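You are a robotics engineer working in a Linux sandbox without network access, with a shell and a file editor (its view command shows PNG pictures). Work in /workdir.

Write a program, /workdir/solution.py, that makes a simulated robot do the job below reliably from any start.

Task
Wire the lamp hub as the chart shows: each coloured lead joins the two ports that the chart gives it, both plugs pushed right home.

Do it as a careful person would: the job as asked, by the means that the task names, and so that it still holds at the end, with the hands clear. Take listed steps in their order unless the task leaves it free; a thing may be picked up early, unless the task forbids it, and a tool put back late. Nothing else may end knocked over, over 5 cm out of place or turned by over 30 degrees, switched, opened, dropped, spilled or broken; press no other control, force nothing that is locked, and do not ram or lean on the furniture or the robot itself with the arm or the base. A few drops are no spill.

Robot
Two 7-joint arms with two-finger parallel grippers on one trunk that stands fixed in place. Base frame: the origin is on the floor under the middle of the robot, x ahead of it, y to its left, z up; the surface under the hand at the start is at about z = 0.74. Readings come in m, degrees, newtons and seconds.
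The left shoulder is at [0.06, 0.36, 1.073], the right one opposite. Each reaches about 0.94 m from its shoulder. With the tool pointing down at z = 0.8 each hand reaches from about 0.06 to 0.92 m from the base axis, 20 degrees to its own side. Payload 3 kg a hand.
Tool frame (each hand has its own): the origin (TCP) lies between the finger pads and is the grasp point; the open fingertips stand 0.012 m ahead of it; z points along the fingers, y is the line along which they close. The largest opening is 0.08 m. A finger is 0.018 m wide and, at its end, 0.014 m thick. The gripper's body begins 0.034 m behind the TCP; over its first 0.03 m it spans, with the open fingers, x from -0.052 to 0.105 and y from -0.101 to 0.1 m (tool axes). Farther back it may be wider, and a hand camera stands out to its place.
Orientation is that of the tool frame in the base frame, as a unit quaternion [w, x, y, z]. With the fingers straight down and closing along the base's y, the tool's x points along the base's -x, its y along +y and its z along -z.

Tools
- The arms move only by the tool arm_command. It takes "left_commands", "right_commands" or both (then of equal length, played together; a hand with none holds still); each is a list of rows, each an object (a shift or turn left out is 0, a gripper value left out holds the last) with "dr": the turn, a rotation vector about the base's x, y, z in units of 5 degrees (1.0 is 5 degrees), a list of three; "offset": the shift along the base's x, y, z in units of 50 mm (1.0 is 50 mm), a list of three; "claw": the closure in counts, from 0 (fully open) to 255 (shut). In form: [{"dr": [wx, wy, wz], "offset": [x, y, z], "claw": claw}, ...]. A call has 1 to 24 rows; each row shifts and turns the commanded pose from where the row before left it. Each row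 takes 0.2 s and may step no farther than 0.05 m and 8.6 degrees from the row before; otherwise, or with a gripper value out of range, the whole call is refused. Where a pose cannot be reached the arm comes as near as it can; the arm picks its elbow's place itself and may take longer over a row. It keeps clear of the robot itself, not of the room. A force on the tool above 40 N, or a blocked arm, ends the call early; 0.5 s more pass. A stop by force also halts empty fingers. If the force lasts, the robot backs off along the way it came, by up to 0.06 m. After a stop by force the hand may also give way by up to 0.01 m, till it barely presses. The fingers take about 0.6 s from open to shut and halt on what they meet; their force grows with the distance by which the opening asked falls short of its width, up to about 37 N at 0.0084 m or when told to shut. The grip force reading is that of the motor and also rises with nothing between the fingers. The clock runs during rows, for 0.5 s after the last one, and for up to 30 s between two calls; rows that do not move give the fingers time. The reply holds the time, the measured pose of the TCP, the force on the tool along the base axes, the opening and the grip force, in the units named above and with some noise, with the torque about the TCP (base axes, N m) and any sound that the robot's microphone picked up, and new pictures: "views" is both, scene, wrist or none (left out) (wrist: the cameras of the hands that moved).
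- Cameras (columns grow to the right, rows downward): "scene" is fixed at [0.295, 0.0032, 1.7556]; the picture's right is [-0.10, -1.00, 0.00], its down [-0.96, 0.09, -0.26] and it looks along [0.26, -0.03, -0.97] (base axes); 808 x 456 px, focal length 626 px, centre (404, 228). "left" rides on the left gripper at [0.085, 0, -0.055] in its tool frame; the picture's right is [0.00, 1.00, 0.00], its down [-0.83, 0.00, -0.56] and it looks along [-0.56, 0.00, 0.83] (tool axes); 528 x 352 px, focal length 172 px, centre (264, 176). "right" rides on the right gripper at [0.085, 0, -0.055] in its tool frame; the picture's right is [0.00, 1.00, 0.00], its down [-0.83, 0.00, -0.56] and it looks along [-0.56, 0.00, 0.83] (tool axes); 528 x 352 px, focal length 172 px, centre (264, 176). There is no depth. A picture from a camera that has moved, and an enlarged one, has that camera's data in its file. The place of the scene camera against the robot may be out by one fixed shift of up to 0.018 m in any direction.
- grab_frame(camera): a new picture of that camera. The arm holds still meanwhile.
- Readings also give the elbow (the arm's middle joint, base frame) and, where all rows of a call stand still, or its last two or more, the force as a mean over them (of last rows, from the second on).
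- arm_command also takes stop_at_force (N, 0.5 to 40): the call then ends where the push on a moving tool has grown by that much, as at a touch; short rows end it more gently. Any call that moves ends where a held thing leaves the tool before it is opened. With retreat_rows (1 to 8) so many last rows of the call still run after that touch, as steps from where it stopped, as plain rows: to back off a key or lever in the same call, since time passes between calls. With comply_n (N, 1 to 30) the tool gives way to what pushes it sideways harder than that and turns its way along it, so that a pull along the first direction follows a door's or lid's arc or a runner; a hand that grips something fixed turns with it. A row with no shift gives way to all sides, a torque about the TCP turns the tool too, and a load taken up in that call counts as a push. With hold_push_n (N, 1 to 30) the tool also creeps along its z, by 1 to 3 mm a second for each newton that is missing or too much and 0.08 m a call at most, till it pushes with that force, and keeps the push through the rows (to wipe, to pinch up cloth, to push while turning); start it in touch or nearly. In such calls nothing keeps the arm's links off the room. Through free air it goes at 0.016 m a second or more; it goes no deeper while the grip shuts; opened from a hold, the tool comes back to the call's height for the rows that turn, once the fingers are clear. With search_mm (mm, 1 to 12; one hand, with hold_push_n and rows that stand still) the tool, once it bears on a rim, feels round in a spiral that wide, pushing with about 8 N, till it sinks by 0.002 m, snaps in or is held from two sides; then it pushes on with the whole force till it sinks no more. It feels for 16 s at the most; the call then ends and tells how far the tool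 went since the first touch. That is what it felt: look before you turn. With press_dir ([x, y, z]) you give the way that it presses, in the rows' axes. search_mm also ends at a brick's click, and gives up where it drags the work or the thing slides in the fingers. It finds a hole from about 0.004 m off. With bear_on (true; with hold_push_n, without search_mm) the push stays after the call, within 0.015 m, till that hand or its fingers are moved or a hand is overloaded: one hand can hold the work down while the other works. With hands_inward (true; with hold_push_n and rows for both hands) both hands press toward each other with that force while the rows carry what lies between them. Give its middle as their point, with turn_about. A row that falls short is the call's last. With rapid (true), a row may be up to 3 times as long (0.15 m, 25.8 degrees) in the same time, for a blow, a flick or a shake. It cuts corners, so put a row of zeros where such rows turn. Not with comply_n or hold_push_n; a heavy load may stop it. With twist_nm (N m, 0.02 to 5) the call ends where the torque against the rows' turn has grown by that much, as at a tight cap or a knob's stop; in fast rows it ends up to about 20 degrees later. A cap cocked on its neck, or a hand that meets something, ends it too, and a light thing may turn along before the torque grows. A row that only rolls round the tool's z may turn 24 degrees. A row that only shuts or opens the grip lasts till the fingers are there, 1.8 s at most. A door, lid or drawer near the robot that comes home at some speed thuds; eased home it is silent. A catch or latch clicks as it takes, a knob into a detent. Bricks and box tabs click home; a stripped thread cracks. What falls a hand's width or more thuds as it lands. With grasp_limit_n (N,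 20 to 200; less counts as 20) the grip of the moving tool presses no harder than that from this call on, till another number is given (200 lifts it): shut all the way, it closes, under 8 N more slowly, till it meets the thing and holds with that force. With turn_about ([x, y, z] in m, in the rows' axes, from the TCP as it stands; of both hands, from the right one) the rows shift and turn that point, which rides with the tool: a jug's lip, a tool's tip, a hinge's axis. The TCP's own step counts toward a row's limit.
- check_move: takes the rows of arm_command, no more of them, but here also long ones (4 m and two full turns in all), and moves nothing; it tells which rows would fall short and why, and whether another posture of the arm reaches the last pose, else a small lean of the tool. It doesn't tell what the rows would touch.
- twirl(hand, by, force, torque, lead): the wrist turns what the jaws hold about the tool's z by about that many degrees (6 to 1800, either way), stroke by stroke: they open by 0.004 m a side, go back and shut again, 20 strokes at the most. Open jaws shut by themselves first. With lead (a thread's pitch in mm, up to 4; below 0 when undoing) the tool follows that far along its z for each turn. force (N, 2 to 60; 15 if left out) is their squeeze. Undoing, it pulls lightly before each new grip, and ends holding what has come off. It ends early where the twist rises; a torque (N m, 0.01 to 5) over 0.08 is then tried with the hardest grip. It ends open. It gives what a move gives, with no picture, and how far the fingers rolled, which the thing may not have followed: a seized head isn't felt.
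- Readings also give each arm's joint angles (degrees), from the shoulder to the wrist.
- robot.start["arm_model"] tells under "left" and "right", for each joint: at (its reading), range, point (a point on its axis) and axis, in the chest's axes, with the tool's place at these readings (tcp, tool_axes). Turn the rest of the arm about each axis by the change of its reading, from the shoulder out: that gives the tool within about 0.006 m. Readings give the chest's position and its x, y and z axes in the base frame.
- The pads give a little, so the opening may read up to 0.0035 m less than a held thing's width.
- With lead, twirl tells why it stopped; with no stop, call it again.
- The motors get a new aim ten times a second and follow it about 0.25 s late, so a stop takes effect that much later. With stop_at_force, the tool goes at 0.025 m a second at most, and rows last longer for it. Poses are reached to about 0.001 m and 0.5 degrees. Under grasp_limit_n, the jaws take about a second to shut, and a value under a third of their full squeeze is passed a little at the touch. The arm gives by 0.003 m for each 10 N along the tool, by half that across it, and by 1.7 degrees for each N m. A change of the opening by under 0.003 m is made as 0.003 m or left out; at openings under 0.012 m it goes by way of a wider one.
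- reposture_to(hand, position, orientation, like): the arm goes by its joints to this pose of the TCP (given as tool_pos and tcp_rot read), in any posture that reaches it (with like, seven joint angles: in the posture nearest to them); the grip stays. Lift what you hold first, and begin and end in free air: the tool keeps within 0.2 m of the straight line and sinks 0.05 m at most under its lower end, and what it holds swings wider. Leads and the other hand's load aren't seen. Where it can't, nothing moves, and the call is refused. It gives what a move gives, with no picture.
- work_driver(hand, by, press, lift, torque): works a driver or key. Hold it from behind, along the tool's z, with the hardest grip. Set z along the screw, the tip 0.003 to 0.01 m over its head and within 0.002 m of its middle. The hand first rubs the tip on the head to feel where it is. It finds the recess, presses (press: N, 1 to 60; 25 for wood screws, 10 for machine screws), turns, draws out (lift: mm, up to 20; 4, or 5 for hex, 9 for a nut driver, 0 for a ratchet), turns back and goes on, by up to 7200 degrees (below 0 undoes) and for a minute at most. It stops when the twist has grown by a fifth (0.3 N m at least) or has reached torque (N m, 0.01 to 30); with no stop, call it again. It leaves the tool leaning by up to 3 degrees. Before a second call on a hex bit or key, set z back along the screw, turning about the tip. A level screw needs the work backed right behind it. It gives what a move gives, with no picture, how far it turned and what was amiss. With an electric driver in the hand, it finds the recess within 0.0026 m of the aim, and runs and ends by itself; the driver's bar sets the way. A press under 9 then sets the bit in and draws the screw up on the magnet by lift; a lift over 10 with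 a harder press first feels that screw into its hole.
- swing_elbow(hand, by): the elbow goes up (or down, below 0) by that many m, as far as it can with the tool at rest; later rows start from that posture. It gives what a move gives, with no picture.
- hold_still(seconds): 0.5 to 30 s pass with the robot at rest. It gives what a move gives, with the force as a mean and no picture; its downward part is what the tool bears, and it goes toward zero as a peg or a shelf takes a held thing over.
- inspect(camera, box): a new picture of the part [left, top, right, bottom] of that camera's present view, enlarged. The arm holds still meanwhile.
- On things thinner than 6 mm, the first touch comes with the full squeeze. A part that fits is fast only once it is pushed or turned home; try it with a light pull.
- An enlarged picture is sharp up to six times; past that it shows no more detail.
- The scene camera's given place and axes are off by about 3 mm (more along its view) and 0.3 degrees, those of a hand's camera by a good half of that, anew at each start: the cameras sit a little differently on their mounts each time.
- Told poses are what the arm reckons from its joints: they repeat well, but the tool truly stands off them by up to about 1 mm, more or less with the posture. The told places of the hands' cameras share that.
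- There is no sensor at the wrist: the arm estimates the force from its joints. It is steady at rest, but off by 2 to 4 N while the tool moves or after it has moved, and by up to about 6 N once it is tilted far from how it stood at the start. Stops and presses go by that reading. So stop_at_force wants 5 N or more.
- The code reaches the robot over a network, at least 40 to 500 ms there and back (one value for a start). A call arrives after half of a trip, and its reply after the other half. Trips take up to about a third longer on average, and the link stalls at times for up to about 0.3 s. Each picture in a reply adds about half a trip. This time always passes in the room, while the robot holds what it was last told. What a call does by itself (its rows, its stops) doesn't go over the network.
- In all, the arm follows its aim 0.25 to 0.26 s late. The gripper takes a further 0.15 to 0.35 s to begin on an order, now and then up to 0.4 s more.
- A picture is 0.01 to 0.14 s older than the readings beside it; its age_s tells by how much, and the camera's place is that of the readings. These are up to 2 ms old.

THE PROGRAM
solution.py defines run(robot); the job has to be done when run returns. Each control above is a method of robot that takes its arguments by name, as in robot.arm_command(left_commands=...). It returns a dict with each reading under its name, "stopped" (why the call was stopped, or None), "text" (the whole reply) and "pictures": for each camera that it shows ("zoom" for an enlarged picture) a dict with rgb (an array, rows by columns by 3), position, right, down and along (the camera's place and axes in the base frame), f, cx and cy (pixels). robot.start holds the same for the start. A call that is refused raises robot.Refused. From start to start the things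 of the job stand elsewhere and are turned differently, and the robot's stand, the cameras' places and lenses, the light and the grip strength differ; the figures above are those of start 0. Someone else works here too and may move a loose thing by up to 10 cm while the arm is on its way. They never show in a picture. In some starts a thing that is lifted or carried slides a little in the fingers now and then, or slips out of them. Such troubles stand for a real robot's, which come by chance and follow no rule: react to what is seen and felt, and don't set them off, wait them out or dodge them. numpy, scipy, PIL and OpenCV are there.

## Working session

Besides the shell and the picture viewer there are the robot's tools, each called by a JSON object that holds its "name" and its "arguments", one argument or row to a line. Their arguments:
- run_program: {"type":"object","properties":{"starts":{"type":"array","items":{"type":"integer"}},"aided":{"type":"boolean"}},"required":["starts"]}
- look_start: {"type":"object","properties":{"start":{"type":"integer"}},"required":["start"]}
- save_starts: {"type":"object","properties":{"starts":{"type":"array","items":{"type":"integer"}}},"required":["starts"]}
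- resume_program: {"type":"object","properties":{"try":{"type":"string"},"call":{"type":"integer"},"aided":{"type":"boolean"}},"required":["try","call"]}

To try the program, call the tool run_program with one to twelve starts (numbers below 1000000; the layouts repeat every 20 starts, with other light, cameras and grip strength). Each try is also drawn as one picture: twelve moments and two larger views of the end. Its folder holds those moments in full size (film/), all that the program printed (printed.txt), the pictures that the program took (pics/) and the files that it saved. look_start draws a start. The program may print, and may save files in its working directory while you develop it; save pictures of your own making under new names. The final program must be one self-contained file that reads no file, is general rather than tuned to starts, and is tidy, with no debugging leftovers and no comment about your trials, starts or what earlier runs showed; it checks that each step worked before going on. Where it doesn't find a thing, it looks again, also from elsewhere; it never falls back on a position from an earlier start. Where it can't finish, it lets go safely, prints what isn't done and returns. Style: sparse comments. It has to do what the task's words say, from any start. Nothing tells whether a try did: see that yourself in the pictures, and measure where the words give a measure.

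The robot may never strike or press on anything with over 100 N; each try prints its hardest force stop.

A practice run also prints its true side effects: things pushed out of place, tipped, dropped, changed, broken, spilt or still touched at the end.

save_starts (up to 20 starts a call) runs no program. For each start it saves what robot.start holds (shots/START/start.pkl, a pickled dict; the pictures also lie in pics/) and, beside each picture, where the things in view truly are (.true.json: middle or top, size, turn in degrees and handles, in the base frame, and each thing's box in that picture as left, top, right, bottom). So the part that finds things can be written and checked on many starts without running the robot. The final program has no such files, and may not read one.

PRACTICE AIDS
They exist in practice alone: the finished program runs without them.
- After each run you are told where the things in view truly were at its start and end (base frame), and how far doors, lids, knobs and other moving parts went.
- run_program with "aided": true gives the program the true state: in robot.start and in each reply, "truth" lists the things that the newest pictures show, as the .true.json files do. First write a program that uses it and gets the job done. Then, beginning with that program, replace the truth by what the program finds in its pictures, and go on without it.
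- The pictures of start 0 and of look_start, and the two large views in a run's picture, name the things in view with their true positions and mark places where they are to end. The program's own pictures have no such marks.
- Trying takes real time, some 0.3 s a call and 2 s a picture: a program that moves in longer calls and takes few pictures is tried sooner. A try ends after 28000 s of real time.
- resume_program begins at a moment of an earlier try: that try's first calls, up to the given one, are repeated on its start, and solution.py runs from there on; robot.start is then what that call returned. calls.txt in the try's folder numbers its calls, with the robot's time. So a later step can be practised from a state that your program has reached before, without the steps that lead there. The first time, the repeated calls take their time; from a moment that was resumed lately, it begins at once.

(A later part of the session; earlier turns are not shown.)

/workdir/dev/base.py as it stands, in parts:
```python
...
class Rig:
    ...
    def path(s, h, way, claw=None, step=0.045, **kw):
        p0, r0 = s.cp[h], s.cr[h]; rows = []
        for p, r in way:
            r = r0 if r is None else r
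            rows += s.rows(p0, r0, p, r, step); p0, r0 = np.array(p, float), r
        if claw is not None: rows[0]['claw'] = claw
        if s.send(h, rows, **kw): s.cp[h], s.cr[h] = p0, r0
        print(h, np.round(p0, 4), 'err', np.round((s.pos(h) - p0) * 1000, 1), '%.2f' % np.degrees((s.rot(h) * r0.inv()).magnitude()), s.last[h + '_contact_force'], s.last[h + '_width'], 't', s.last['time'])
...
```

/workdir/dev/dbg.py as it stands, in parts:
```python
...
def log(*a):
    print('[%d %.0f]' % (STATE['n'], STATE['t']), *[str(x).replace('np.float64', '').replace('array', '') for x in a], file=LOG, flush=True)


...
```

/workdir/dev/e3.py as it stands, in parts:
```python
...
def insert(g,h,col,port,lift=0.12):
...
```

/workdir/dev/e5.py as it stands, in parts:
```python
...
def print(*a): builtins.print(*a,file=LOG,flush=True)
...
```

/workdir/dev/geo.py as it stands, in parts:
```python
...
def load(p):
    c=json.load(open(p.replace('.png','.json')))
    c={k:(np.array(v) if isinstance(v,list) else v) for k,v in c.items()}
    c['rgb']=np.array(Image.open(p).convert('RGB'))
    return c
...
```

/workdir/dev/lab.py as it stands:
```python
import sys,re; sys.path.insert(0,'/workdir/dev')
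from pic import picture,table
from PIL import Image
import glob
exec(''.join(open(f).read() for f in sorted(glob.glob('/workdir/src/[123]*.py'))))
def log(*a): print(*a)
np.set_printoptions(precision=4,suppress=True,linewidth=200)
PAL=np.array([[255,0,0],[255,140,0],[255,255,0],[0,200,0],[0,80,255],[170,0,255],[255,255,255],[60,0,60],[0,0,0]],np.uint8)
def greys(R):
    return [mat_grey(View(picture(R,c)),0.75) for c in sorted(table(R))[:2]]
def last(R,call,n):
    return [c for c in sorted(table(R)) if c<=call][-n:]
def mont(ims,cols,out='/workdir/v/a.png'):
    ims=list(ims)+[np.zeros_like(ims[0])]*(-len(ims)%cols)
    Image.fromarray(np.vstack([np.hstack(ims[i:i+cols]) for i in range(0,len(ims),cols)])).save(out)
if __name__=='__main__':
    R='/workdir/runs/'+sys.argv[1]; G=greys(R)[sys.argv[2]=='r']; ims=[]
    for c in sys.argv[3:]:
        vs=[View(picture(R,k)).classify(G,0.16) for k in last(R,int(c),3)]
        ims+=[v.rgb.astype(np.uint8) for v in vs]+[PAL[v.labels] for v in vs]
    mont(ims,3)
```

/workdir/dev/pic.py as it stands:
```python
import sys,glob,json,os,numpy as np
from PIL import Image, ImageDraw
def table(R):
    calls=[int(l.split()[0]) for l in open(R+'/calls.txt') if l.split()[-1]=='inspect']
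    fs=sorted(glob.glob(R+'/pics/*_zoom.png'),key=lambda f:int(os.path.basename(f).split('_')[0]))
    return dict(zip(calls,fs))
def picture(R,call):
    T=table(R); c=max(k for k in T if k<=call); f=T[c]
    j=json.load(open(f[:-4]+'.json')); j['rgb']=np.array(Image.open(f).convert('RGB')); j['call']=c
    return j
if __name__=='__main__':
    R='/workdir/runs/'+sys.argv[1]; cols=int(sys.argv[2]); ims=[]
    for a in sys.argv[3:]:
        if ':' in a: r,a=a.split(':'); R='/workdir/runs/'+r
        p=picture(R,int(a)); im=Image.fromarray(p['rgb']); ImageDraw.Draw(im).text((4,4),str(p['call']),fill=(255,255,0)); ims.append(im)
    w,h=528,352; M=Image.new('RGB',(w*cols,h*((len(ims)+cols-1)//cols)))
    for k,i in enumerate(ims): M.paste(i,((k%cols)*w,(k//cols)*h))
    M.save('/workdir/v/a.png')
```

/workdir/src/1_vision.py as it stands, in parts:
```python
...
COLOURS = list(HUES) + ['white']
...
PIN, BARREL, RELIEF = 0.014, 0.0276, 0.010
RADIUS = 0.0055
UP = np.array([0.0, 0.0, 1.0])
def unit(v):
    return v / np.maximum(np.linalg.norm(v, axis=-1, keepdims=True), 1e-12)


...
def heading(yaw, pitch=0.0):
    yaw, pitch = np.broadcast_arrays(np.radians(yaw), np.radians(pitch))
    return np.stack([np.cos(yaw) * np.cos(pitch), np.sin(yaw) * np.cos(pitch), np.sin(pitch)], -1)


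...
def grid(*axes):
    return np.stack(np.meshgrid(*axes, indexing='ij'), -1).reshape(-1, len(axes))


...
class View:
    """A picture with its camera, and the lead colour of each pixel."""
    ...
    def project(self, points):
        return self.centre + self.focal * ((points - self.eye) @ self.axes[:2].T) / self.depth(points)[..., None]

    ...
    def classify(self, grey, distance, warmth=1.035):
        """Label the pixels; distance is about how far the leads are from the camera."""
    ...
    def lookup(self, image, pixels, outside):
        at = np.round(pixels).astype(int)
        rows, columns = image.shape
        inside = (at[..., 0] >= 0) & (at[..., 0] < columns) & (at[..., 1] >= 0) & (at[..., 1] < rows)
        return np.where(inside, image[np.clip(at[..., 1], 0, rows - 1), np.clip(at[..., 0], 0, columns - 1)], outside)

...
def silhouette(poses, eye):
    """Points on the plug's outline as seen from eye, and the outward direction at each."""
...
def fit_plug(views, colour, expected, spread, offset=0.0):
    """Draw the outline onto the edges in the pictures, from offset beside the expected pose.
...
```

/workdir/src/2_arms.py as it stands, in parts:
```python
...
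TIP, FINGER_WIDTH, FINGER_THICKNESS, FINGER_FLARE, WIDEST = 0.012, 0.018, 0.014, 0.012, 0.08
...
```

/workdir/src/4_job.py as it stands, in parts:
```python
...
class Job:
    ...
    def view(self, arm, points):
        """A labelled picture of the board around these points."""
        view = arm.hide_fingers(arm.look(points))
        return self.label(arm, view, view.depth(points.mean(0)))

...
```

View /workdir/v/a.png

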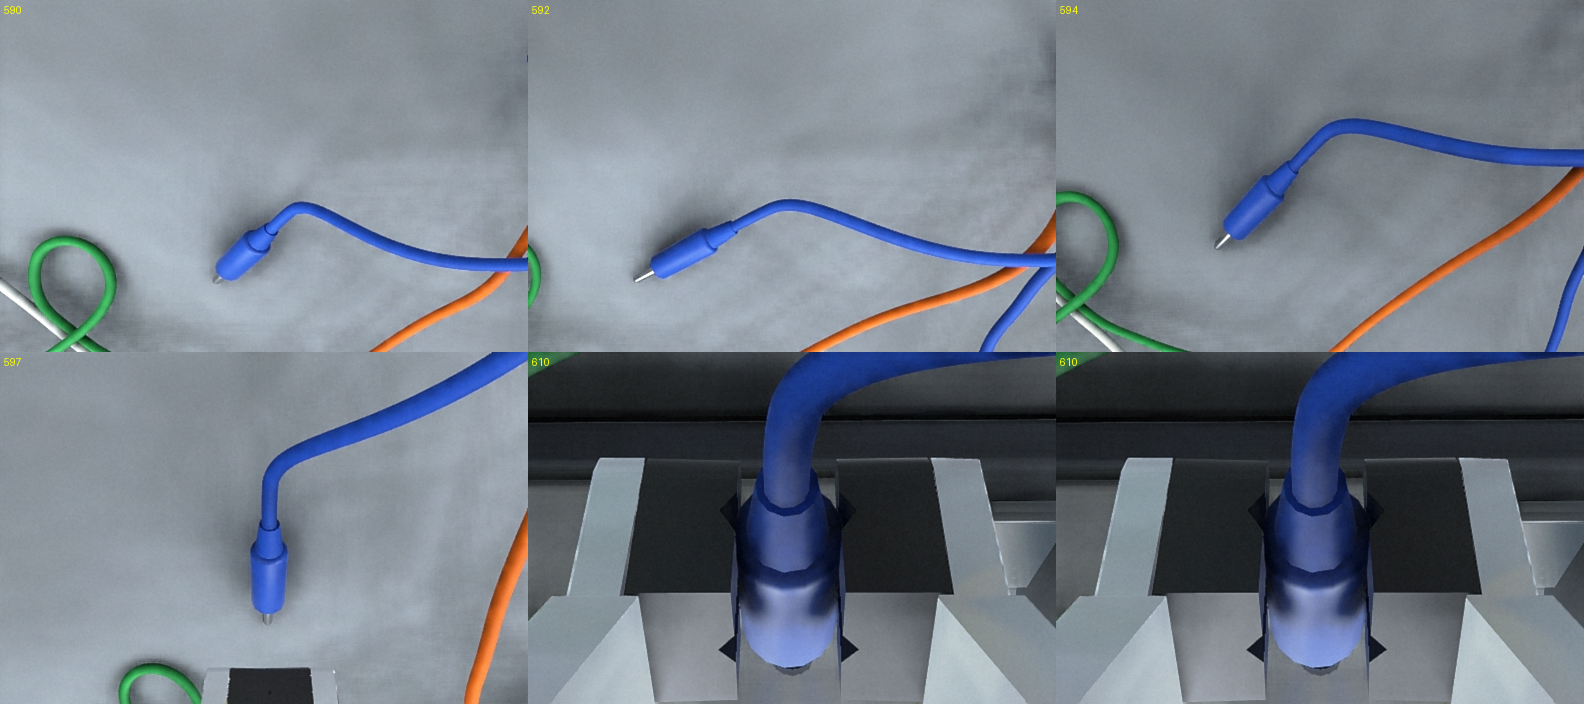

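```bash
cd /workdir && cat dev/t6.py; grep -h -A8 'in hand.*SLID' runs/01[012]*/log.txt | grep -E 'in hand|entered|searched' | sed 's/force.*//' | cut -c1-110 | paste -sd' ' | sed 's/\[[0-9]* [0-9]*\] in hand/\nin hand/g' | sed 's/\[[0-9]* [0-9]*\]//g; s/  */ /g'; echo; grep -h 'entered' runs/012*/log.txt | awk '{print int($5)}' | sort -n | uniq -c
```

```text
import sys,pickle,glob; sys.path.insert(0,'/workdir/dev')
from lab import *
np.set_printoptions(precision=1)
ims=[]
for f in sum([sorted(glob.glob('/workdir/runs/%s/k*_held.pkl'%a)) for a in sys.argv[1:]],[]):
    d=pickle.load(open(f,'rb')); v=View(d['view']).classify(d['grey'],0.1); R=Rotation.from_quat(d['rotation']); e=d['expected']
    v.labels[:]=COLOURS.index(d['colour'])
    def shows(p):
        x,y,_=np.moveaxis((p-d['position'])@R.as_matrix(),-1,0)
        return (x>FINGER_WIDTH/2+0.0005)|(np.abs(y-d['middle'][1])<0.0035)
    v.shows=shows
    fits=[fit_plug([v],d['colour'],e,[0.003,0.002,0.001,1,8],np.r_[sl,0,0,0,t]) for sl in (0,.003,-.003,.007,-.007) for t in (0,-10,10)]
    p,s=max(fits,key=lambda f:f[1]-np.abs(f[0]-e)@[20,20,20,.005,.005])
    print(f[-22:-9],d['colour'][:3],(p-e)*[1e3,1e3,1e3,1,1],'%.2f'%s,sum(t>0.9 for q,t in fits))
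    im=v.rgb.astype(np.uint8).copy(); pts=silhouette(p,v.eye)[0]
    for q,ok in zip(v.project(pts),shows(pts)): cv2.circle(im,tuple(int(round(a)) for a in q),2,(0,255,255) if ok else (255,0,255),-1)
    q=v.project(p[:3]+(BARREL/2+PIN)*heading(p[3],p[4])); cv2.circle(im,tuple(int(round(a)) for a in q),3,(0,255,0),-1)
    ims.append(im[:,154:374])
mont(ims[:16],8)

in hand [ 0.0281 -0.1218 -0.5862 -0.125 3.365 ] share 1.00 SLID w 0.0096 entered gap 7.2 
in hand [ 1.5779 0.0283 0.1161 -0.4023 -2.7774] share 1.00 SLID w 0.0096 entered gap 12.7 
in hand [-0.0326 0.0684 -0.1906 0.1709 0.1119] share 1.00 w 0.0096 
in hand [ 1.0507 0.1894 0.1857 -0.7589 3.3636] share 0.67 SLID w 0.0095 entered gap 6.2 
in hand [-1.4932 -0.1074 -0.2975 -0.039 2.4608] share 1.00 SLID w 0.0096 entered gap 4.5 
in hand [-0.551 -0.1538 0.9541 -0.066 -3.4905] share 0.93 SLID w 0.0096 entered gap 4.9 
in hand [-0.5365 -0.0391 0.7898 -0.3028 2.4057] share 0.87 SLID w 0.0099 entered gap 5.2 
in hand [ 0.6726 -0.3926 -0.122 0.1414 5.7404] share 1.00 SLID w 0.0098 entered gap 4.0 
in hand [-1.0537 0.1747 -0.0003 0.1843 3.4574] share 1.00 SLID w 0.01 entered gap 6.7 
in hand [-0.3216 1.1881 -0.4567 0.2014 2.5466] share 1.00 SLID w 0.0099 entered gap 8.4 
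in hand [ 1.4655 0.2604 -0.3507 0.0294 3.4804] share 0.92 SLID w 0.0096 entered gap 4.6 
in hand [ 0.6567 0.2662 -0.2674 0.0789 2.3247] share 1.00 SLID w 0.0096 entered gap 4.6 
in hand [0.0721 0.4417 0.5145 0.0338 2.5579] share 1.00 SLID w 0.0095 entered gap 3.8 
in hand [-0.0992 -0.135 0.1152 0.0846 4.5571] share 1.00 SLID w 0.0099 entered gap 4.9 
in hand [ 0.4175 -0.3235 -0.0572 -0.0086 -2.3416] share 1.00 SLID w 0.0098 entered gap 5.6 
in hand [ 0.1151 0.0912 -0.0182 -0.0512 2.6214] share 1.00 SLID w 0.0099 entered gap 5.4 
in hand [0.0138 0.1613 0.0716 0.1805 2.6614] share 1.00 SLID w 0.01 entered gap 11.9 searched gap 3.2 
in hand [-0.0962 0.2835 -0.2033 -0.0982 4.4116] share 1.00 SLID w 0.0095 entered gap 5.5 
in hand [-0.1645 -0.2542 -1.5159 -0.0253 -0.4811] share 1.00 SLID w 0.0099 entered gap 5.2 
in hand [1.0224 0.5017 1.0549 0.2596 0.4281] share 1.00 SLID w 0.0098 entered gap 6.7 
in hand [ -4.7072 -0.1657 -0.7731 0.7002 -17.1108] share 1.00 SLID w 0.0101 entered gap 18.6 searched gap 9.9 
in hand [ 2.2309 0.2983 -0.1015 0.3605 8.4597] share 0.83 SLID w 0.0097 entered gap 14.0 searched gap 6.8 
in hand [2.1417 0.1772 0.516 0.008 1.8501] share 1.00 SLID w 0.0095 entered gap 11.0 searched gap 1.7 
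in hand [-0.9087 -0.3048 -0.395 0.0202 2.0569] share 1.00 SLID w 0.0097 entered gap 4.3 
in hand [ 1.2374 -0.4693 -0.0145 0.0765 4.1376] share 1.00 SLID w 0.0098 entered gap 4.8 
in hand [0.0461 0.0229 0.4554 0.1082 2.4698] share 1.00 SLID w 0.0097 entered gap 5.9 
in hand [-0.0388 0.3242 -0.7317 -0.0098 3.6009] share 0.92 SLID w 0.0093 entered gap 11.5 searched gap 5.0 
in hand [-0.0132 -0.2149 -0.4674 -0.0352 3.3512] share 1.00 SLID w 0.0099 entered gap 5.1 
in hand [ 0.2034 0.4015 -0.4557 -0.013 3.8747] share 0.94 SLID w 0.0099 entered gap 5.0 
in hand [ 0.0132 -0.1216 -0.2427 0.0634 -2.0773] share 1.00 SLID w 0.0094 entered gap 6.1 
in hand [0.1143 0.1804 0.4947 0.13 6.6449] share 1.00 SLID w 0.0098 entered gap 4.5 
in hand [-0.4378 -0.0433 -0.3873 0.0995 2.3135] share 1.00 SLID w 0.0095 entered gap 5.6 

      4 3
     62 4
     51 5
     13 6
      4 7
      7 8
      1 9
      6 11
     11 12
      3 13
      4 14
      1 18
```

```bash
cd /workdir && cat > dev/t15.py <<'E'
# all in-hand hypotheses for given held files
import sys,pickle,glob; sys.path.insert(0,'/workdir/dev')
from lab import *
np.set_printoptions(precision=1)
ims=[]
for f in sys.argv[1:]:
    d=pickle.load(open(f,'rb')); v=View(d['view']).classify(d['grey'],0.1); R=Rotation.from_quat(d['rotation']); e=d['expected']
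    v.labels[:]=COLOURS.index(d['colour'])
    def shows(p):
        x,y,_=np.moveaxis((p-d['position'])@R.as_matrix(),-1,0)
        return (x>FINGER_WIDTH/2+0.0005)|(np.abs(y-d['middle'][1])<0.0035)
    v.shows=shows
    fits=[fit_plug([v],d['colour'],e,[0.003,0.002,0.001,1,8],np.r_[sl,0,0,0,t]) for sl in (0,.003,-.003,.007,-.007) for t in (0,-10,10)]
    print(f[-26:],'tool axis',R.inv().apply(heading(e[3],e[4]))*100)
    for p,s in fits: print('  ',(p-e)*[1e3,1e3,1e3,1,1],'%.2f'%s,shows(silhouette(p,v.eye)[0]).sum())
    best,s=max(fits,key=lambda f:f[1]-np.abs(f[0]-e)@[20,20,20,.005,.005])
    for p in (e,best):
        im=v.rgb.astype(np.uint8).copy(); pts=silhouette(p,v.eye)[0]
        for q,ok in zip(v.project(pts),shows(pts)): cv2.circle(im,tuple(int(round(a)) for a in q),2,(0,255,255) if ok else (255,0,255),-1)
        q=v.project(p[:3]+(BARREL/2+PIN)*heading(p[3],p[4])); cv2.circle(im,tuple(int(round(a)) for a in q),3,(0,255,0),-1)
        ims.append(cv2.resize(im[:,154:374],None,fx=1.6,fy=1.6))
mont(ims,4)
E
ls runs/012_start126/k*held.pkl | tr '\n' ' '; python dev/t15.py runs/012_start126/k0610_held.pkl runs/012_start126/k0810_held.pkl
```

```text
runs/012_start126/k0072_held.pkl runs/012_start126/k0117_held.pkl runs/012_start126/k0163_held.pkl runs/012_start126/k0208_held.pkl runs/012_start126/k0256_held.pkl runs/012_start126/k0297_held.pkl runs/012_start126/k0336_held.pkl runs/012_start126/k0384_held.pkl runs/012_start126/k0447_held.pkl runs/012_start126/k0492_held.pkl runs/012_start126/k0541_held.pkl runs/012_start126/k0610_held.pkl runs/012_start126/k0716_held.pkl runs/012_start126/k0810_held.pkl runs/012_start126/k0881_held.pkl 12_start126/k0610_held.pkl tool axis [-95.2  -0.   30.6]
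   [ 1.4 -0.3  0.3  0.5  6.6] 0.67 14
   [ 4.  -0.3  2.   0.8 -4. ] 0.92 10
   [ 3.3 -0.4  0.4  0.9  4.3] 0.67 11
   [ 1.9 -0.1  0.2 -0.5  6.8] 0.58 12
   [ 3.2 -0.1  0.2 -0.4  5.1] 0.64 11
   [ 4.5 -0.3  0.1  0.5  4.4] 0.92 10
   [ 2.9 -0.5  0.4  1.1  4.6] 0.67 11
   [ -4.3  -0.4  -1.1   0.2 -16.9] 0.94 17
   [ 3.9 -0.4  0.2  0.8  4.2] 0.67 11
   [ 1.9 -0.1  0.2 -0.5  6.9] 0.58 12
   [ 3.3 -0.1  0.2 -0.4  5. ] 0.64 11
   [ 1.  -0.1  0.5 -0.5  5.8] 0.58 15
   [ 4.5 -0.2  0.3  0.1  3.5] 0.75 10
   [ -2.8   0.5  -1.    1.  -18.1] 0.60 15
   [ 1.4 -0.   0.4 -0.5  6.1] 0.58 14
12_start126/k0810_held.pkl tool axis [-100.    -0.    -0.4]
   [ 2.2  0.4  0.5 -0.2  4.9] 0.58 9
   [ 2.3  0.6  0.5 -0.4  4.6] 0.58 8
   [ 2.3  0.4  0.5 -0.3  4.8] 0.58 9
   [ 2.2  0.5  0.5 -0.2  4.9] 0.58 9
   [ 2.2  0.3 -0.1  0.4  8.7] 0.83 10
   [ 2.2  0.5  0.5 -0.1  5. ] 0.58 9
   [ 1.4 -0.2  0.3  1.2  8.7] 0.67 8
   [ 2.2  0.4  0.4 -0.2  5.1] 0.58 9
   [ 2.4 -0.2  0.4  1.1  5. ] 0.58 8
   [ 2.2  0.4  0.3 -0.2  5.7] 0.58 9
   [ 2.2  0.5  0.5 -0.3  4.8] 0.58 9
   [ 7.  0.  0.  0. 10.] 0.00 8
   [ 2.4 -0.2  0.4  1.2  5.1] 0.58 8
   [-1.9 -1.6 -0.7 -0.5  3.6] 0.54 13
   [ 2.2  0.3 -0.1  0.4  8.4] 0.75 10
```

View /workdir/v/a.png

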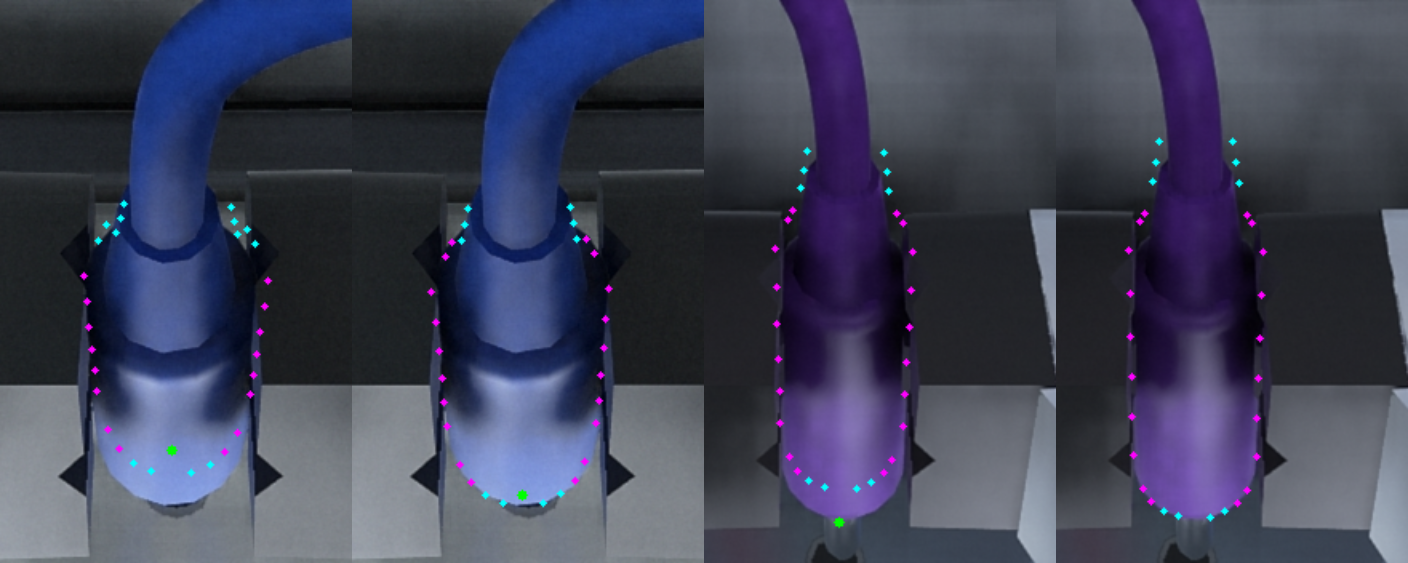

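```bash
cd /workdir && cat > dev/t16.py <<'E'
import sys,pickle,glob,random; sys.path.insert(0,'/workdir/dev')
from lab import *
fs=sorted(glob.glob('/workdir/runs/01[02]*/k*_held.pkl')); random.seed(int(sys.argv[1])); random.shuffle(fs); print(len(fs))
ims=[]
for f in fs[:30]:
    d=pickle.load(open(f,'rb')); im=d['view']['rgb'][:,190:338].copy(); cv2.putText(im,f[-18:-9],(2,12),0,0.4,(255,255,0)); ims.append(im)
mont(ims,10)
E
python dev/t16.py 1
```

```text
293
```

View /workdir/v/a.png

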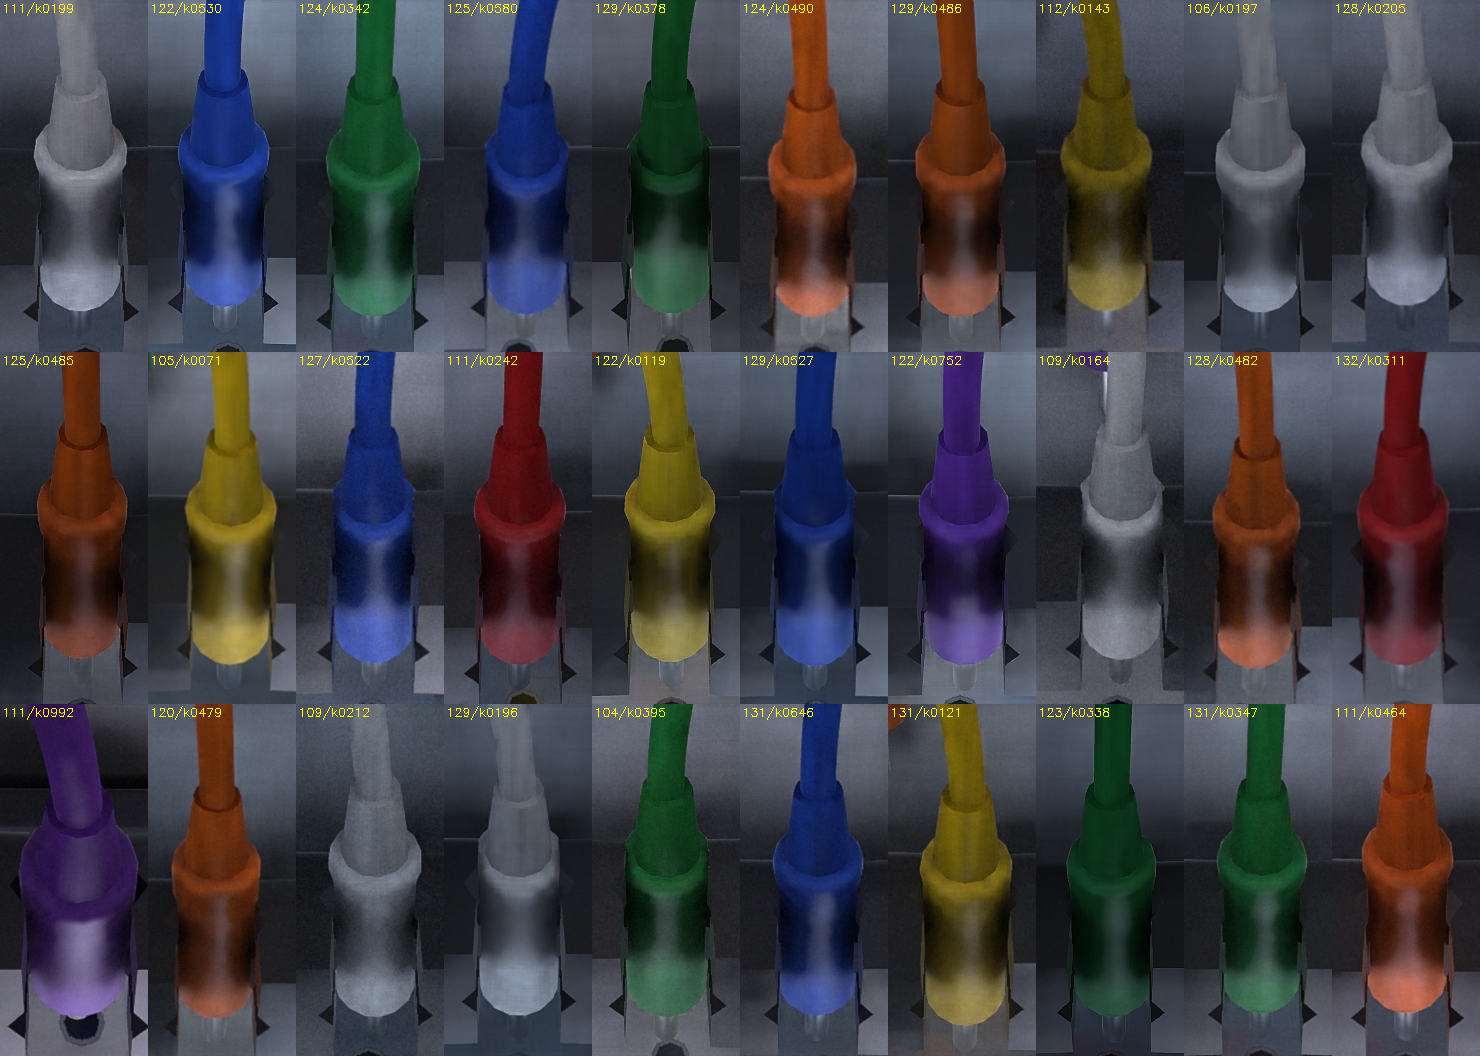

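```bash
cd /workdir && for r in runs/012*; do grep -B4 -A1 'search_mm' $r/log.txt | grep -E 'in hand|entered|search' | sed -E 's/.*in hand/\nIN/; s/.*entered/ent/; s/.*> (left|right).*since the first touch:/\1 went/; s/.*searched/srch/; s/  */ /g' | cut -c1-100 | paste -sd' ' | sed 's/ IN/\nIN/g' | sed "s/^/${r: -3} /"; done | grep IN | sed -E 's/(\.[0-9]{2})[0-9]+ /\1 /g' | cut -c1-260; grep -m1 search_mm runs/012_start120/log.txt
```

```text
120 IN [ 0.37 0.33 -0.34 -0.17 -0.6977] share 1.00 w 0.00 ent gap 13.3 force [-0.2 -1.1 0.3]  right went [0.0075, 0.0, 0.001]', 'stopped in row 6 (right hand): it sank and bears again, or is hel srch gap 5.6 force [-3.4 0.3 0.5]  
120 IN [ 1.59 0.02 -0.69 -0.22 1.1973] share 0.92 w 0.00 ent gap 12.1 force [ 0.3 0.3 -0.2]  right went [0.0058, 0.0004, 0.0017]', 'stopped in row 6 (right hand): it sank and bears again, or is srch gap 3.8 force [ 1.1 -1.1 -1.9]  
120 IN [ 0.48 -0.09 -0.17 -0.09 -0.2167] share 1.00 w 0.00 ent gap 11.8 force [ 1.5 -3. 2.1]  right went [0.005, -0.0006, 0.0003]', 'heard: snap', 'stopped in row 6 (right hand): it sank and bea srch gap 0.9 force [-3. 0.2 1.2] heard: snap
121 IN [-0.16 0.89 -0.65 -0.02 0.5257] share 1.00 w 0.00 ent gap 12.6 force [ 0.1 -0.9 0.9]  right went [0.0052, -0.0002, -0.0002]', 'stopped in row 6 (right hand): it sank and bears again, or  srch gap 4.2 force [-3.4 -1.1 1.5]  
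121 IN [-0.02 0.19 -0.26 0.11 -0.0258] share 1.00 w 0.00 ent gap 12.0 force [-1.6 -1.7 1.2]  right went [0.0057, -0.0004, 0.0002]', 'heard: snap', 'stopped in row 6 (right hand): it sank and be srch gap 0.7 force [ 0.2 -2.5 0.7] heard: snap 
121 IN [ 0.01 -0.17 -0.70 0.05 0.0958] share 1.00 w 0.00 ent gap 12.0 force [-1.4 0.9 1.2]  right went [0.0064, 0.0004, 0.0014]'] srch gap 2.8 force [-14.6 -3. 1.2] 
122 IN [-0.07 0.05 -0.46 -0.01 -0.7759] share 1.00 w 0.00 ent gap 14.7 force [-2.1 -1. 1.2]  left went [0.0075, 0.0001, 0.0012]', 'stopped in row 6 (left hand): it sank and bears again, or is h srch gap 7.1 force [-0.7 -0.6 1.9]  
122 IN [-0.19 0.35 -0.19 0.03 -0.9095] share 1.00 w 0.00 ent gap 11.9 force [ 0.8 -2.4 -0.9]  right went [0.0065, 0.0001, 0.0013]'] srch gap 1.7 force [-6.6 0.7 -2. ]  
122 IN [0.01 0.16 0.07 0.18 2.6614] share 1.00 SLID w 0.01 ent gap 11.9 force [-1.5 -0.1 2. ]  right went [0.0053, -0.0001, 0.0009]', 'stopped in row 6 (right hand): it sank and bears again, or i srch gap 3.2 force [-4.8 -0.1 2.2]  
122 IN [ 0.91 0.12 -0.29 0.01 0.18 ] share 1.00 w 0.00 ent gap 14.5 force [-1.6 0. 0.7]  left went [0.0045, 0.0008, 0.0008]', 'stopped in row 6 (left hand): it sank and bears again, or is h srch gap 6.5 force [-0.7 -1.1 3.8] 
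123 IN [ 0.16 -0.01 0.21 -0.08 -0.7498] share 1.00 w 0.00 ent gap 12.0 force [ 1.4 -0.6 1.3]  left went [0.0056, 0.0006, 0.0006]', 'stopped in row 6 (left hand): it sank and bears again, or is h srch gap 3.8 force [ 0.4 -2.6 0.8]  
123 IN [-0.02 0.18 -0.42 -0.14 -0.40 ] share 1.00 w 0.00 ent gap 12.4 force [ 0.7 -2.1 0. ]  right went [0.0031, -0.0005, 0.0005]', 'stopped in row 6 (right hand): it sank and bears again, or i srch gap 2.9 force [ 1.3 -2.7 -3.4] 
124 IN [ 0.57 -0.20 -0.48 0.75 0.4374] share 0.92 w 0.00 ent gap 11.0 force [ 0.8 -2.2 -0.5]  left went [0.0044, 0.0002, -0.0004]', 'stopped in row 6 (left hand): it sank and bears again, or is  srch gap 0.7 force [-2.8 -1.7 -1.4] 
125 IN [ 0.60 -0.04 -0.50 -0.04 -0.7665] share 1.00 w 0.00 ent gap 14.2 force [0. 0.5 0.4]  left went [0.0053, 0.0006, 0.0007]', 'stopped in row 6 (left hand): it sank and bears again, or is h srch gap 5.5 force [ 1.5 -0.7 0.3]  
125 IN [ 0.55 -0.22 0.07 0.00 -0.1047] share 1.00 w 0.00 ent gap 12.5 force [-1.2 0. 0.5]  right went [0.0045, -0.0002, 0.0001]', 'heard: snap', 'stopped in row 6 (right hand): it sank and be srch gap 0.6 force [-1. -1.4 0.7] heard: snap 
125 IN [-0.33 -0.37 -0.61 -0.04 -0.1537] share 1.00 w 0.00 ent gap 12.4 force [-4. -1.1 -0.5]  right went [0.0055, -0.0006, 0.0017]', 'heard: snap', 'stopped in row 6 (right hand): it sank and be srch gap 0.8 force [-0.7 0.2 -1.1] heard: snap
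126 IN [ -4.70 -0.16 -0.77 0.70 -17.1108] share 1.00 SLID w 0.01 ent gap 18.6 force [ 1.7 -1.5 -0.2]  right went [0.0083, 0.0042, -0.0012]'] srch gap 9.9 force [-4.2 -1.2 -1.4]  
126 IN [ 2.23 0.29 -0.10 0.36 8.4597] share 0.83 SLID w 0.00 ent gap 14.0 force [-3.1 0.6 0.8]  left went [0.0067, 0.0012, -0.0008]', 'stopped in row 6 (left hand): it sank and bears again, or is  srch gap 6.8 force [-5.9 2.5 0.1] 
127 IN [-0.22 -0.35 -0.29 0.14 -0.0045] share 1.00 w 0.00 ent gap 12.3 force [-1.2 0. 0. ]  right went [0.0057, 0.0004, 0.0022]', 'stopped in row 6 (right hand): it sank and bears again, or is srch gap 4.4 force [-3. 0.7 0.4]  
127 IN [2.14 0.17 0.51 0.00 1.8501] share 1.00 SLID w 0.00 ent gap 11.0 force [-0.4 0.7 0.1]  left went [0.0044, 0.0005, 0.0012]', 'stopped in row 6 (left hand): it sank and bears again, or is h srch gap 1.7 force [-1.2 1.5 2. ] 
128 IN [ 1.19 -0.18 0.15 0.01 1.0042] share 1.00 w 0.00 ent gap 13.1 force [-0.2 -1.1 -2.4]  left went [0.0053, -0.0005, -0.0004]', 'stopped in row 6 (left hand): it sank and bears again, or is srch gap 3.8 force [-3.8 -0.1 1.2] 
129 IN [ 0.07 0.31 -0.30 -0.05 0.66 ] share 1.00 w 0.00 ent gap 13.5 force [-0.7 -1.4 -0.2]  left went [0.0058, 0.0011, 0.0008]', 'stopped in row 6 (left hand): it sank and bears again, or is h srch gap 4.2 force [-2. -0.6 -1.5]  
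129 IN [-0.03 0.32 -0.73 -0.00 3.6009] share 0.92 SLID w 0.00 ent gap 11.5 force [ 0.8 0. -0.5]  left went [0.0066, 0.0002, 0.0005]', 'stopped in row 6 (left hand): it sank and bears again, or is h srch gap 5.0 force [-1.8 -0.4 -1.6] 
131 IN [-0.04 0.30 -0.06 -0.18 -0.3399] share 1.00 w 0.00 ent gap 12.1 force [0.4 1.1 0.8]  left went [0.0075, 0.0008, 0.0005]', 'stopped in row 6 (left hand): it sank and bears again, or is h srch gap 0.5 force [-1.6 0.2 2.3]  
131 IN [ 0.29 0.07 -0.43 -0.14 -0.0193] share 1.00 w 0.00 ent gap 12.0 force [0.5 0.5 0.2]  left went [0.006, -0.0003, 0.0008]', 'stopped in row 6 (left hand): it sank and bears again, or is h srch gap 3.9 force [ 1.5 1.9 -1.3] 
[243 403]    > right {'hold_push_n': 10, 'search_mm': 4, 'press_dir': [0.9998453056124019, 0.017588770418729943, -0.0]} at [ 0.6111 -0.1553  0.7966] F [-3.4  0.3  0.5] w 0.0095 STOP ['the right tool went since the first touch: [0.0075, 0.0, 0.001]', 'stopped in row 6 (right hand): it sank and bears again, or is held from two sides; the commanded pose is now the measured one']
```

```bash
cd /workdir && cat > dev/t17.py <<'E'
# aim error per insertion: where the hand ends (after backing off) against where it began
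import re,glob,numpy as np,pickle
rows=[]
def vec(s): return np.array([float(v) for v in s.split()])
for R in sorted(glob.glob('/workdir/runs/012*')):
    L=open(R+'/log.txt').read().split('\n')
    for i,l in enumerate(L):
        if '] in hand' in l:
            fit=vec(re.search(r'in hand \[(.*?)\]',l)[1]); call=int(l[1:].split()[0])
            ready=vec(re.search(r'at \[(.*?)\]',L[i+1])[1])
            j=next((j for j in range(i,min(i+40,len(L))) if '] push ' in L[j]),None)
            if j is None or 'snap' not in L[j]: continue
            end=vec(re.search(r'at \[(.*?)\]',L[j+1])[1]); F=vec(re.search(r'F \[(.*?)\]',L[j+1])[1]); F0=vec(re.search(r'F \[(.*?)\]',L[i+1])[1])
            f=[int(v) for v in re.findall(r'/(-?\d+),',L[j])]
            rows.append((int(R[-3:]),call,'left' in L[j],'SLID' in l,*fit,*((end-ready)*1e3),*(F-F0),max(f or [0]),any('searched' in x for x in L[i:j])))
A=np.array(rows,float); np.save('/workdir/dev/aim.npy',A)
np.set_printoptions(precision=2,suppress=True,linewidth=200)
ok=A[:,3]==0
print('n',len(A),'fit mean',A[ok,4:9].mean(0),'sd',A[ok,4:9].std(0))
print('went mean',A[ok,9:12].mean(0),'sd',A[ok,9:12].std(0),'F',A[ok,12:15].mean(0))
for r in np.unique(A[:,0]):
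    for s in (1,0):
        m=ok&(A[:,0]==r)&(A[:,2]==s)
        if m.any(): print(int(r),'RL'[s],m.sum(),'fit',A[m,4:9].mean(0),'went',A[m,9:12].mean(0),'sd',A[m,9:12].std(0),'Fz %.1f'%A[m,14].mean(),'miss',int(A[m,16].sum()))
for name,col in (('z',11),('x',9),('y',10)):
    X=np.c_[np.ones(ok.sum()),A[ok,4:9]]; b=np.linalg.lstsq(X,A[ok,col],rcond=None)[0]; print(name,b,'res',(X@b-A[ok,col]).std())
E
python dev/t17.py
```

```text
n 166 fit mean [ 0.06  0.03 -0.07  0.01  0.12] sd [0.42 0.55 0.34 0.15 0.61]
went mean [24.91  0.09 -0.4 ] sd [1.1  0.96 0.97] F [ 2.36 -0.06 -5.07]
120 L 5 fit [-0.01  0.28  0.52  0.03  0.53] went [25.76  0.02 -0.76] sd [1.52 0.56 0.43] Fz -5.4 miss 0
120 R 7 fit [ 0.27  0.04  0.06 -0.15  0.55] went [24.94  0.27 -0.99] sd [1.   0.85 1.21] Fz -5.0 miss 3
121 L 6 fit [-0.05  0.32 -0.18 -0.13  0.27] went [24.77  0.15 -0.08] sd [0.7 0.8 0.8] Fz -5.9 miss 0
121 R 6 fit [ 0.05  0.12 -0.28  0.04  0.33] went [25.08 -0.67 -0.4 ] sd [1.46 0.46 1.2 ] Fz -5.4 miss 3
122 L 8 fit [-0.04 -0.01 -0.2   0.02 -0.18] went [24.59 -0.09 -0.6 ] sd [1.61 0.86 1.25] Fz -5.8 miss 2
122 R 5 fit [-0.13  0.32  0.06  0.06 -0.2 ] went [25.82 -0.38 -0.3 ] sd [0.73 0.87 1.19] Fz -4.9 miss 1
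123 L 6 fit [ 0.11 -0.11 -0.2   0.01 -0.45] went [24.85  0.45 -0.05] sd [0.81 0.52 0.54] Fz -4.8 miss 1
123 R 7 fit [ 0.01 -0.4  -0.08 -0.06 -0.28] went [23.76 -0.27 -0.11] sd [0.63 0.49 0.45] Fz -4.8 miss 1
124 L 8 fit [ 0.13  0.03 -0.07  0.23  0.06] went [24.37 -0.68 -0.48] sd [1.11 0.79 1.1 ] Fz -1.6 miss 1
124 R 5 fit [ 0.13 -0.11  0.07 -0.03  0.43] went [24.98 -0.54 -0.44] sd [0.93 0.37 0.87] Fz -5.8 miss 0
125 L 6 fit [ 0.23  0.09 -0.16 -0.03  0.21] went [24.68 -0.03  0.22] sd [0.99 0.44 1.47] Fz -6.8 miss 1
125 R 7 fit [ 0.22 -0.14 -0.27 -0.12 -0.01] went [24.86 -0.53  0.04] sd [0.83 0.7  0.83] Fz -4.9 miss 2
126 L 7 fit [-0.21  0.27 -0.18  0.17 -0.  ] went [25.21  0.99 -0.47] sd [0.59 0.87 0.72] Fz -5.1 miss 0
126 R 5 fit [-0.26  0.31  0.17  0.13  0.16] went [24.88  1.06 -0.54] sd [0.47 1.25 0.34] Fz -6.3 miss 0
127 L 5 fit [-0.02 -0.19  0.1   0.07  0.3 ] went [24.82  0.28 -0.74] sd [0.76 0.6  0.93] Fz -4.1 miss 0
127 R 6 fit [-0.03 -0.06 -0.28  0.14  0.04] went [25.52 -0.15 -0.28] sd [1.36 0.87 0.6 ] Fz -6.0 miss 1
128 L 7 fit [ 0.18  0.24 -0.04 -0.03  0.33] went [24.79 -0.71 -0.46] sd [0.46 1.01 0.6 ] Fz -5.5 miss 1
128 R 6 fit [-0.04  0.12 -0.02  0.03  0.29] went [24.8 -0.4 -0. ] sd [0.87 0.61 0.65] Fz -4.5 miss 0
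129 L 7 fit [ 0.28 -0.08 -0.33  0.05  0.58] went [25.06  0.79 -0.11] sd [0.76 0.66 1.13] Fz -3.7 miss 1
129 R 6 fit [ 0.03 -0.41  0.08  0.09 -0.08] went [25.6  -0.35 -0.43] sd [1.54 0.36 0.99] Fz -5.5 miss 0
131 L 8 fit [ 0.2  -0.01  0.02 -0.14 -0.08] went [24.7   1.57 -1.06] sd [1.04 0.83 1.09] Fz -5.3 miss 2
131 R 4 fit [-0.05 -0.13 -0.06  0.1   0.  ] went [25.57  0.05 -0.38] sd [1.49 0.63 0.55] Fz -7.0 miss 0
132 L 5 fit [ 0.13  0.25 -0.22 -0.06 -0.23] went [24.5   0.7  -0.44] sd [0.44 0.55 0.89] Fz -4.5 miss 0
132 R 6 fit [ 0.01  0.06 -0.   -0.01  0.34] went [24.77  0.58 -0.58] sd [0.38 0.47 0.38] Fz -4.9 miss 0
z [-0.41  0.28  0.3  -0.6   0.06 -0.49] res 0.8746818311687949
x [24.84 -0.48  0.26  0.11  0.8   0.73] res 0.9856964527676045
y [ 0.1  -0.14 -0.13 -0.06 -0.4   0.05] res 0.9545724126222145
```

```bash
cd /workdir && cat > dev/t18.py <<'E'
# dense in-hand matcher, tried on saved pictures with made-up slides
import sys,pickle,glob,random,time; sys.path.insert(0,'/workdir/dev')
from lab import *
np.set_printoptions(precision=1)
def rims(poses, eye):
    """Points on a plug's rims and flanks as seen from behind and above, and the way that the edge runs at each."""
    middle, axis = poses[..., None, :3], heading(poses[..., 3], poses[..., 4])[..., None, :]
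    side = unit(np.cross(axis, UP))
    top = np.cross(side, axis)
    half = BARREL / 2
    model = [(half - 0.0003, RADIUS - 0.0004, phi) for phi in np.linspace(35, 145, 10)]
    model += [(-half, R1, phi) for phi in np.linspace(25, 155, 8)]
    model += [(-half - RELIEF, R2, phi) for phi in np.linspace(20, 160, 8)]
    s, r, phi = np.array(model).T[:, :, None]
    cos, sin = np.cos(np.radians(phi)), np.sin(np.radians(phi))
    points, runs = middle + s * axis + r * (cos * side + sin * top), cos * top - sin * side
    s, sign = grid(np.linspace(0.003, 0.009, 4), [-1, 1]).T[:, :, None]
    flank = middle - (half + s) * axis + sign * (R1 + (R2 - R1) * s / RELIEF) * side
    return np.concatenate([points, flank], -2), np.concatenate([runs, -axis + sign * (R2 - R1) / RELIEF * side], -2)
R1,R2=0.004,0.00275
def edge_score(view, poses):
    if not hasattr(view,'tensor'):
        soft = cv2.GaussianBlur(np.log(view.rgb + 15), (0, 0), 1.3)
        gy, gx = np.gradient(soft, axis=(0, 1))
        xx, xy, yy = [cv2.GaussianBlur((a * b).sum(2), (0, 0), 0.8) for a, b in ((gx, gx), (gx, gy), (gy, gy))]
        norm = xx + yy + EPS ** 2
        view.tensor = (xx - yy) / norm, 2 * xy / norm
    points, runs = rims(poses, view.eye)
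    at = view.project(points)
    x, y = np.moveaxis(unit(view.project(points + 1e-4 * runs) - at), -1, 0)
    return ((y * y - x * x) * view.lookup(view.tensor[0], at, 0) - 2 * x * y * view.lookup(view.tensor[1], at, 0))
EPS=0.02
def match(view, e):
    axis=heading(e[3],e[4]); sight=unit(e[:3]-view.eye); side=unit(np.cross(axis,UP)); across=np.cross(side,sight)
    best=np.zeros(4)
    for span,counts in (([0.009,0.004,0.0008,24],[61,5,3,25]),([0.0004,0.002,0.0004,3],[9,9,5,13])):
        steps=best+grid(*[np.linspace(-s,s,n) for s,n in zip(span,counts)])
        poses=e+np.c_[steps[:,:3]@np.array([across,sight,side]),0*steps[:,3],steps[:,3]]
        scores=edge_score(view,poses).mean(1)
        k=(scores-np.abs(steps)@PRI).argmax(); best=steps[k]
    return poses[k],scores[k],best
PRI=np.array([4,8,0,0.003])
if __name__=='__main__':
    fs=sorted(glob.glob('/workdir/runs/01[02]*/k*_held.pkl')); random.seed(1); random.shuffle(fs)
    fs=['/workdir/runs/012_start126/k0610_held.pkl','/workdir/runs/012_start126/k0810_held.pkl']+fs[:int(sys.argv[1])]
    ims=[];out=[];t0=time.time()
    for f in fs:
        d=pickle.load(open(f,'rb')); v=View(d['view']); e=d['expected']
        p,s,b=match(v,e); out.append(np.r_[b*[1e3,1e3,1e3,1],s*100,(p-e)[[0,2]]*1e3])
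        if len(ims)<20 and (len(sys.argv)<3 or len(ims)<2 or abs(b[0])>0.0012 or abs(b[3])>4 or s<0.4):
            print(f[-18:-9],d['colour'][:3],out[-1])
            im=v.rgb.astype(np.uint8).copy()
            for q in v.project(rims(p,v.eye)[0]): cv2.circle(im,tuple(int(round(a)) for a in q),1,(0,255,255),-1)
            ims.append(im[:,190:338])
    out=np.array(out)[2:]; print('median',np.median(out,0),'sd',out.std(0),'mad',1.5*np.median(np.abs(out-np.median(out,0)),0),'t',(time.time()-t0)/len(fs))
    mont(ims,10)
E
python dev/t18.py 40
```

```text
126/k0610 blu [ 1.4  0.   0.4  2.  81.4  0.4  1.3]
126/k0810 pur [ 2.3  0.   0.2  0.  66.9  1.4  1.9]
111/k0199 whi [ 0.3  0.5 -0.4  0.  82.9  0.6 -0. ]
122/k0530 blu [ 0.2  0.   0.4 -1.  86.9  0.1  0.2]
124/k0342 gre [ 0.4 -0.5  0.   0.  81.5 -0.2  0.6]
125/k0580 blu [ 0.1  0.5  0.  -1.  77.2  0.5 -0.2]
129/k0378 gre [ 0.4  0.   0.2 -1.  80.6  0.2  0.3]
124/k0490 ora [ 0.8  1.   0.6 -0.5 86.7  1.3  0. ]
129/k0486 ora [ 0.4  0.5  0.2  0.5 87.2  0.6  0. ]
112/k0143 yel [ 0.3  0.5  0.   0.5 85.9  0.6 -0.1]
106/k0197 whi [ 0.2 -0.5  0.  -0.5 81.1 -0.3  0.5]
128/k0205 whi [-0.2  0.  -0.2 -0.5 77.  -0.1 -0.2]
125/k0485 ora [ 0.   1.  -0.4  0.  88.3  0.8 -0.6]
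105/k0071 yel [ 0.5  0.  -0.2 -0.5 88.8  0.3  0.4]
127/k0522 blu [ 0.3  2.   0.   0.5 71.4  1.8 -0.9]
111/k0242 red [-0.1  0.5  0.2  0.  84.7  0.3 -0.4]
122/k0119 yel [-0.6  0.   0.  -1.5 83.4 -0.3 -0.5]
129/k0527 blu [-0.1  0.  -0.4 -0.5 78.8 -0.1 -0.1]
122/k0752 pur [ 0.3  0.  -0.2 -0.5 86.2  0.2  0.2]
109/k0164 whi [-0.2  0.  -1.2 -1.  81.5 -0.1 -0.2]
median [ 0.1  0.   0.  -0.5 82.5  0.2  0. ] sd [1.4 0.6 0.3 3.4 8.2 1.  1.2] mad [0.4 0.8 0.3 0.8 5.3 0.4 0.6] t 0.20250403313409715
```

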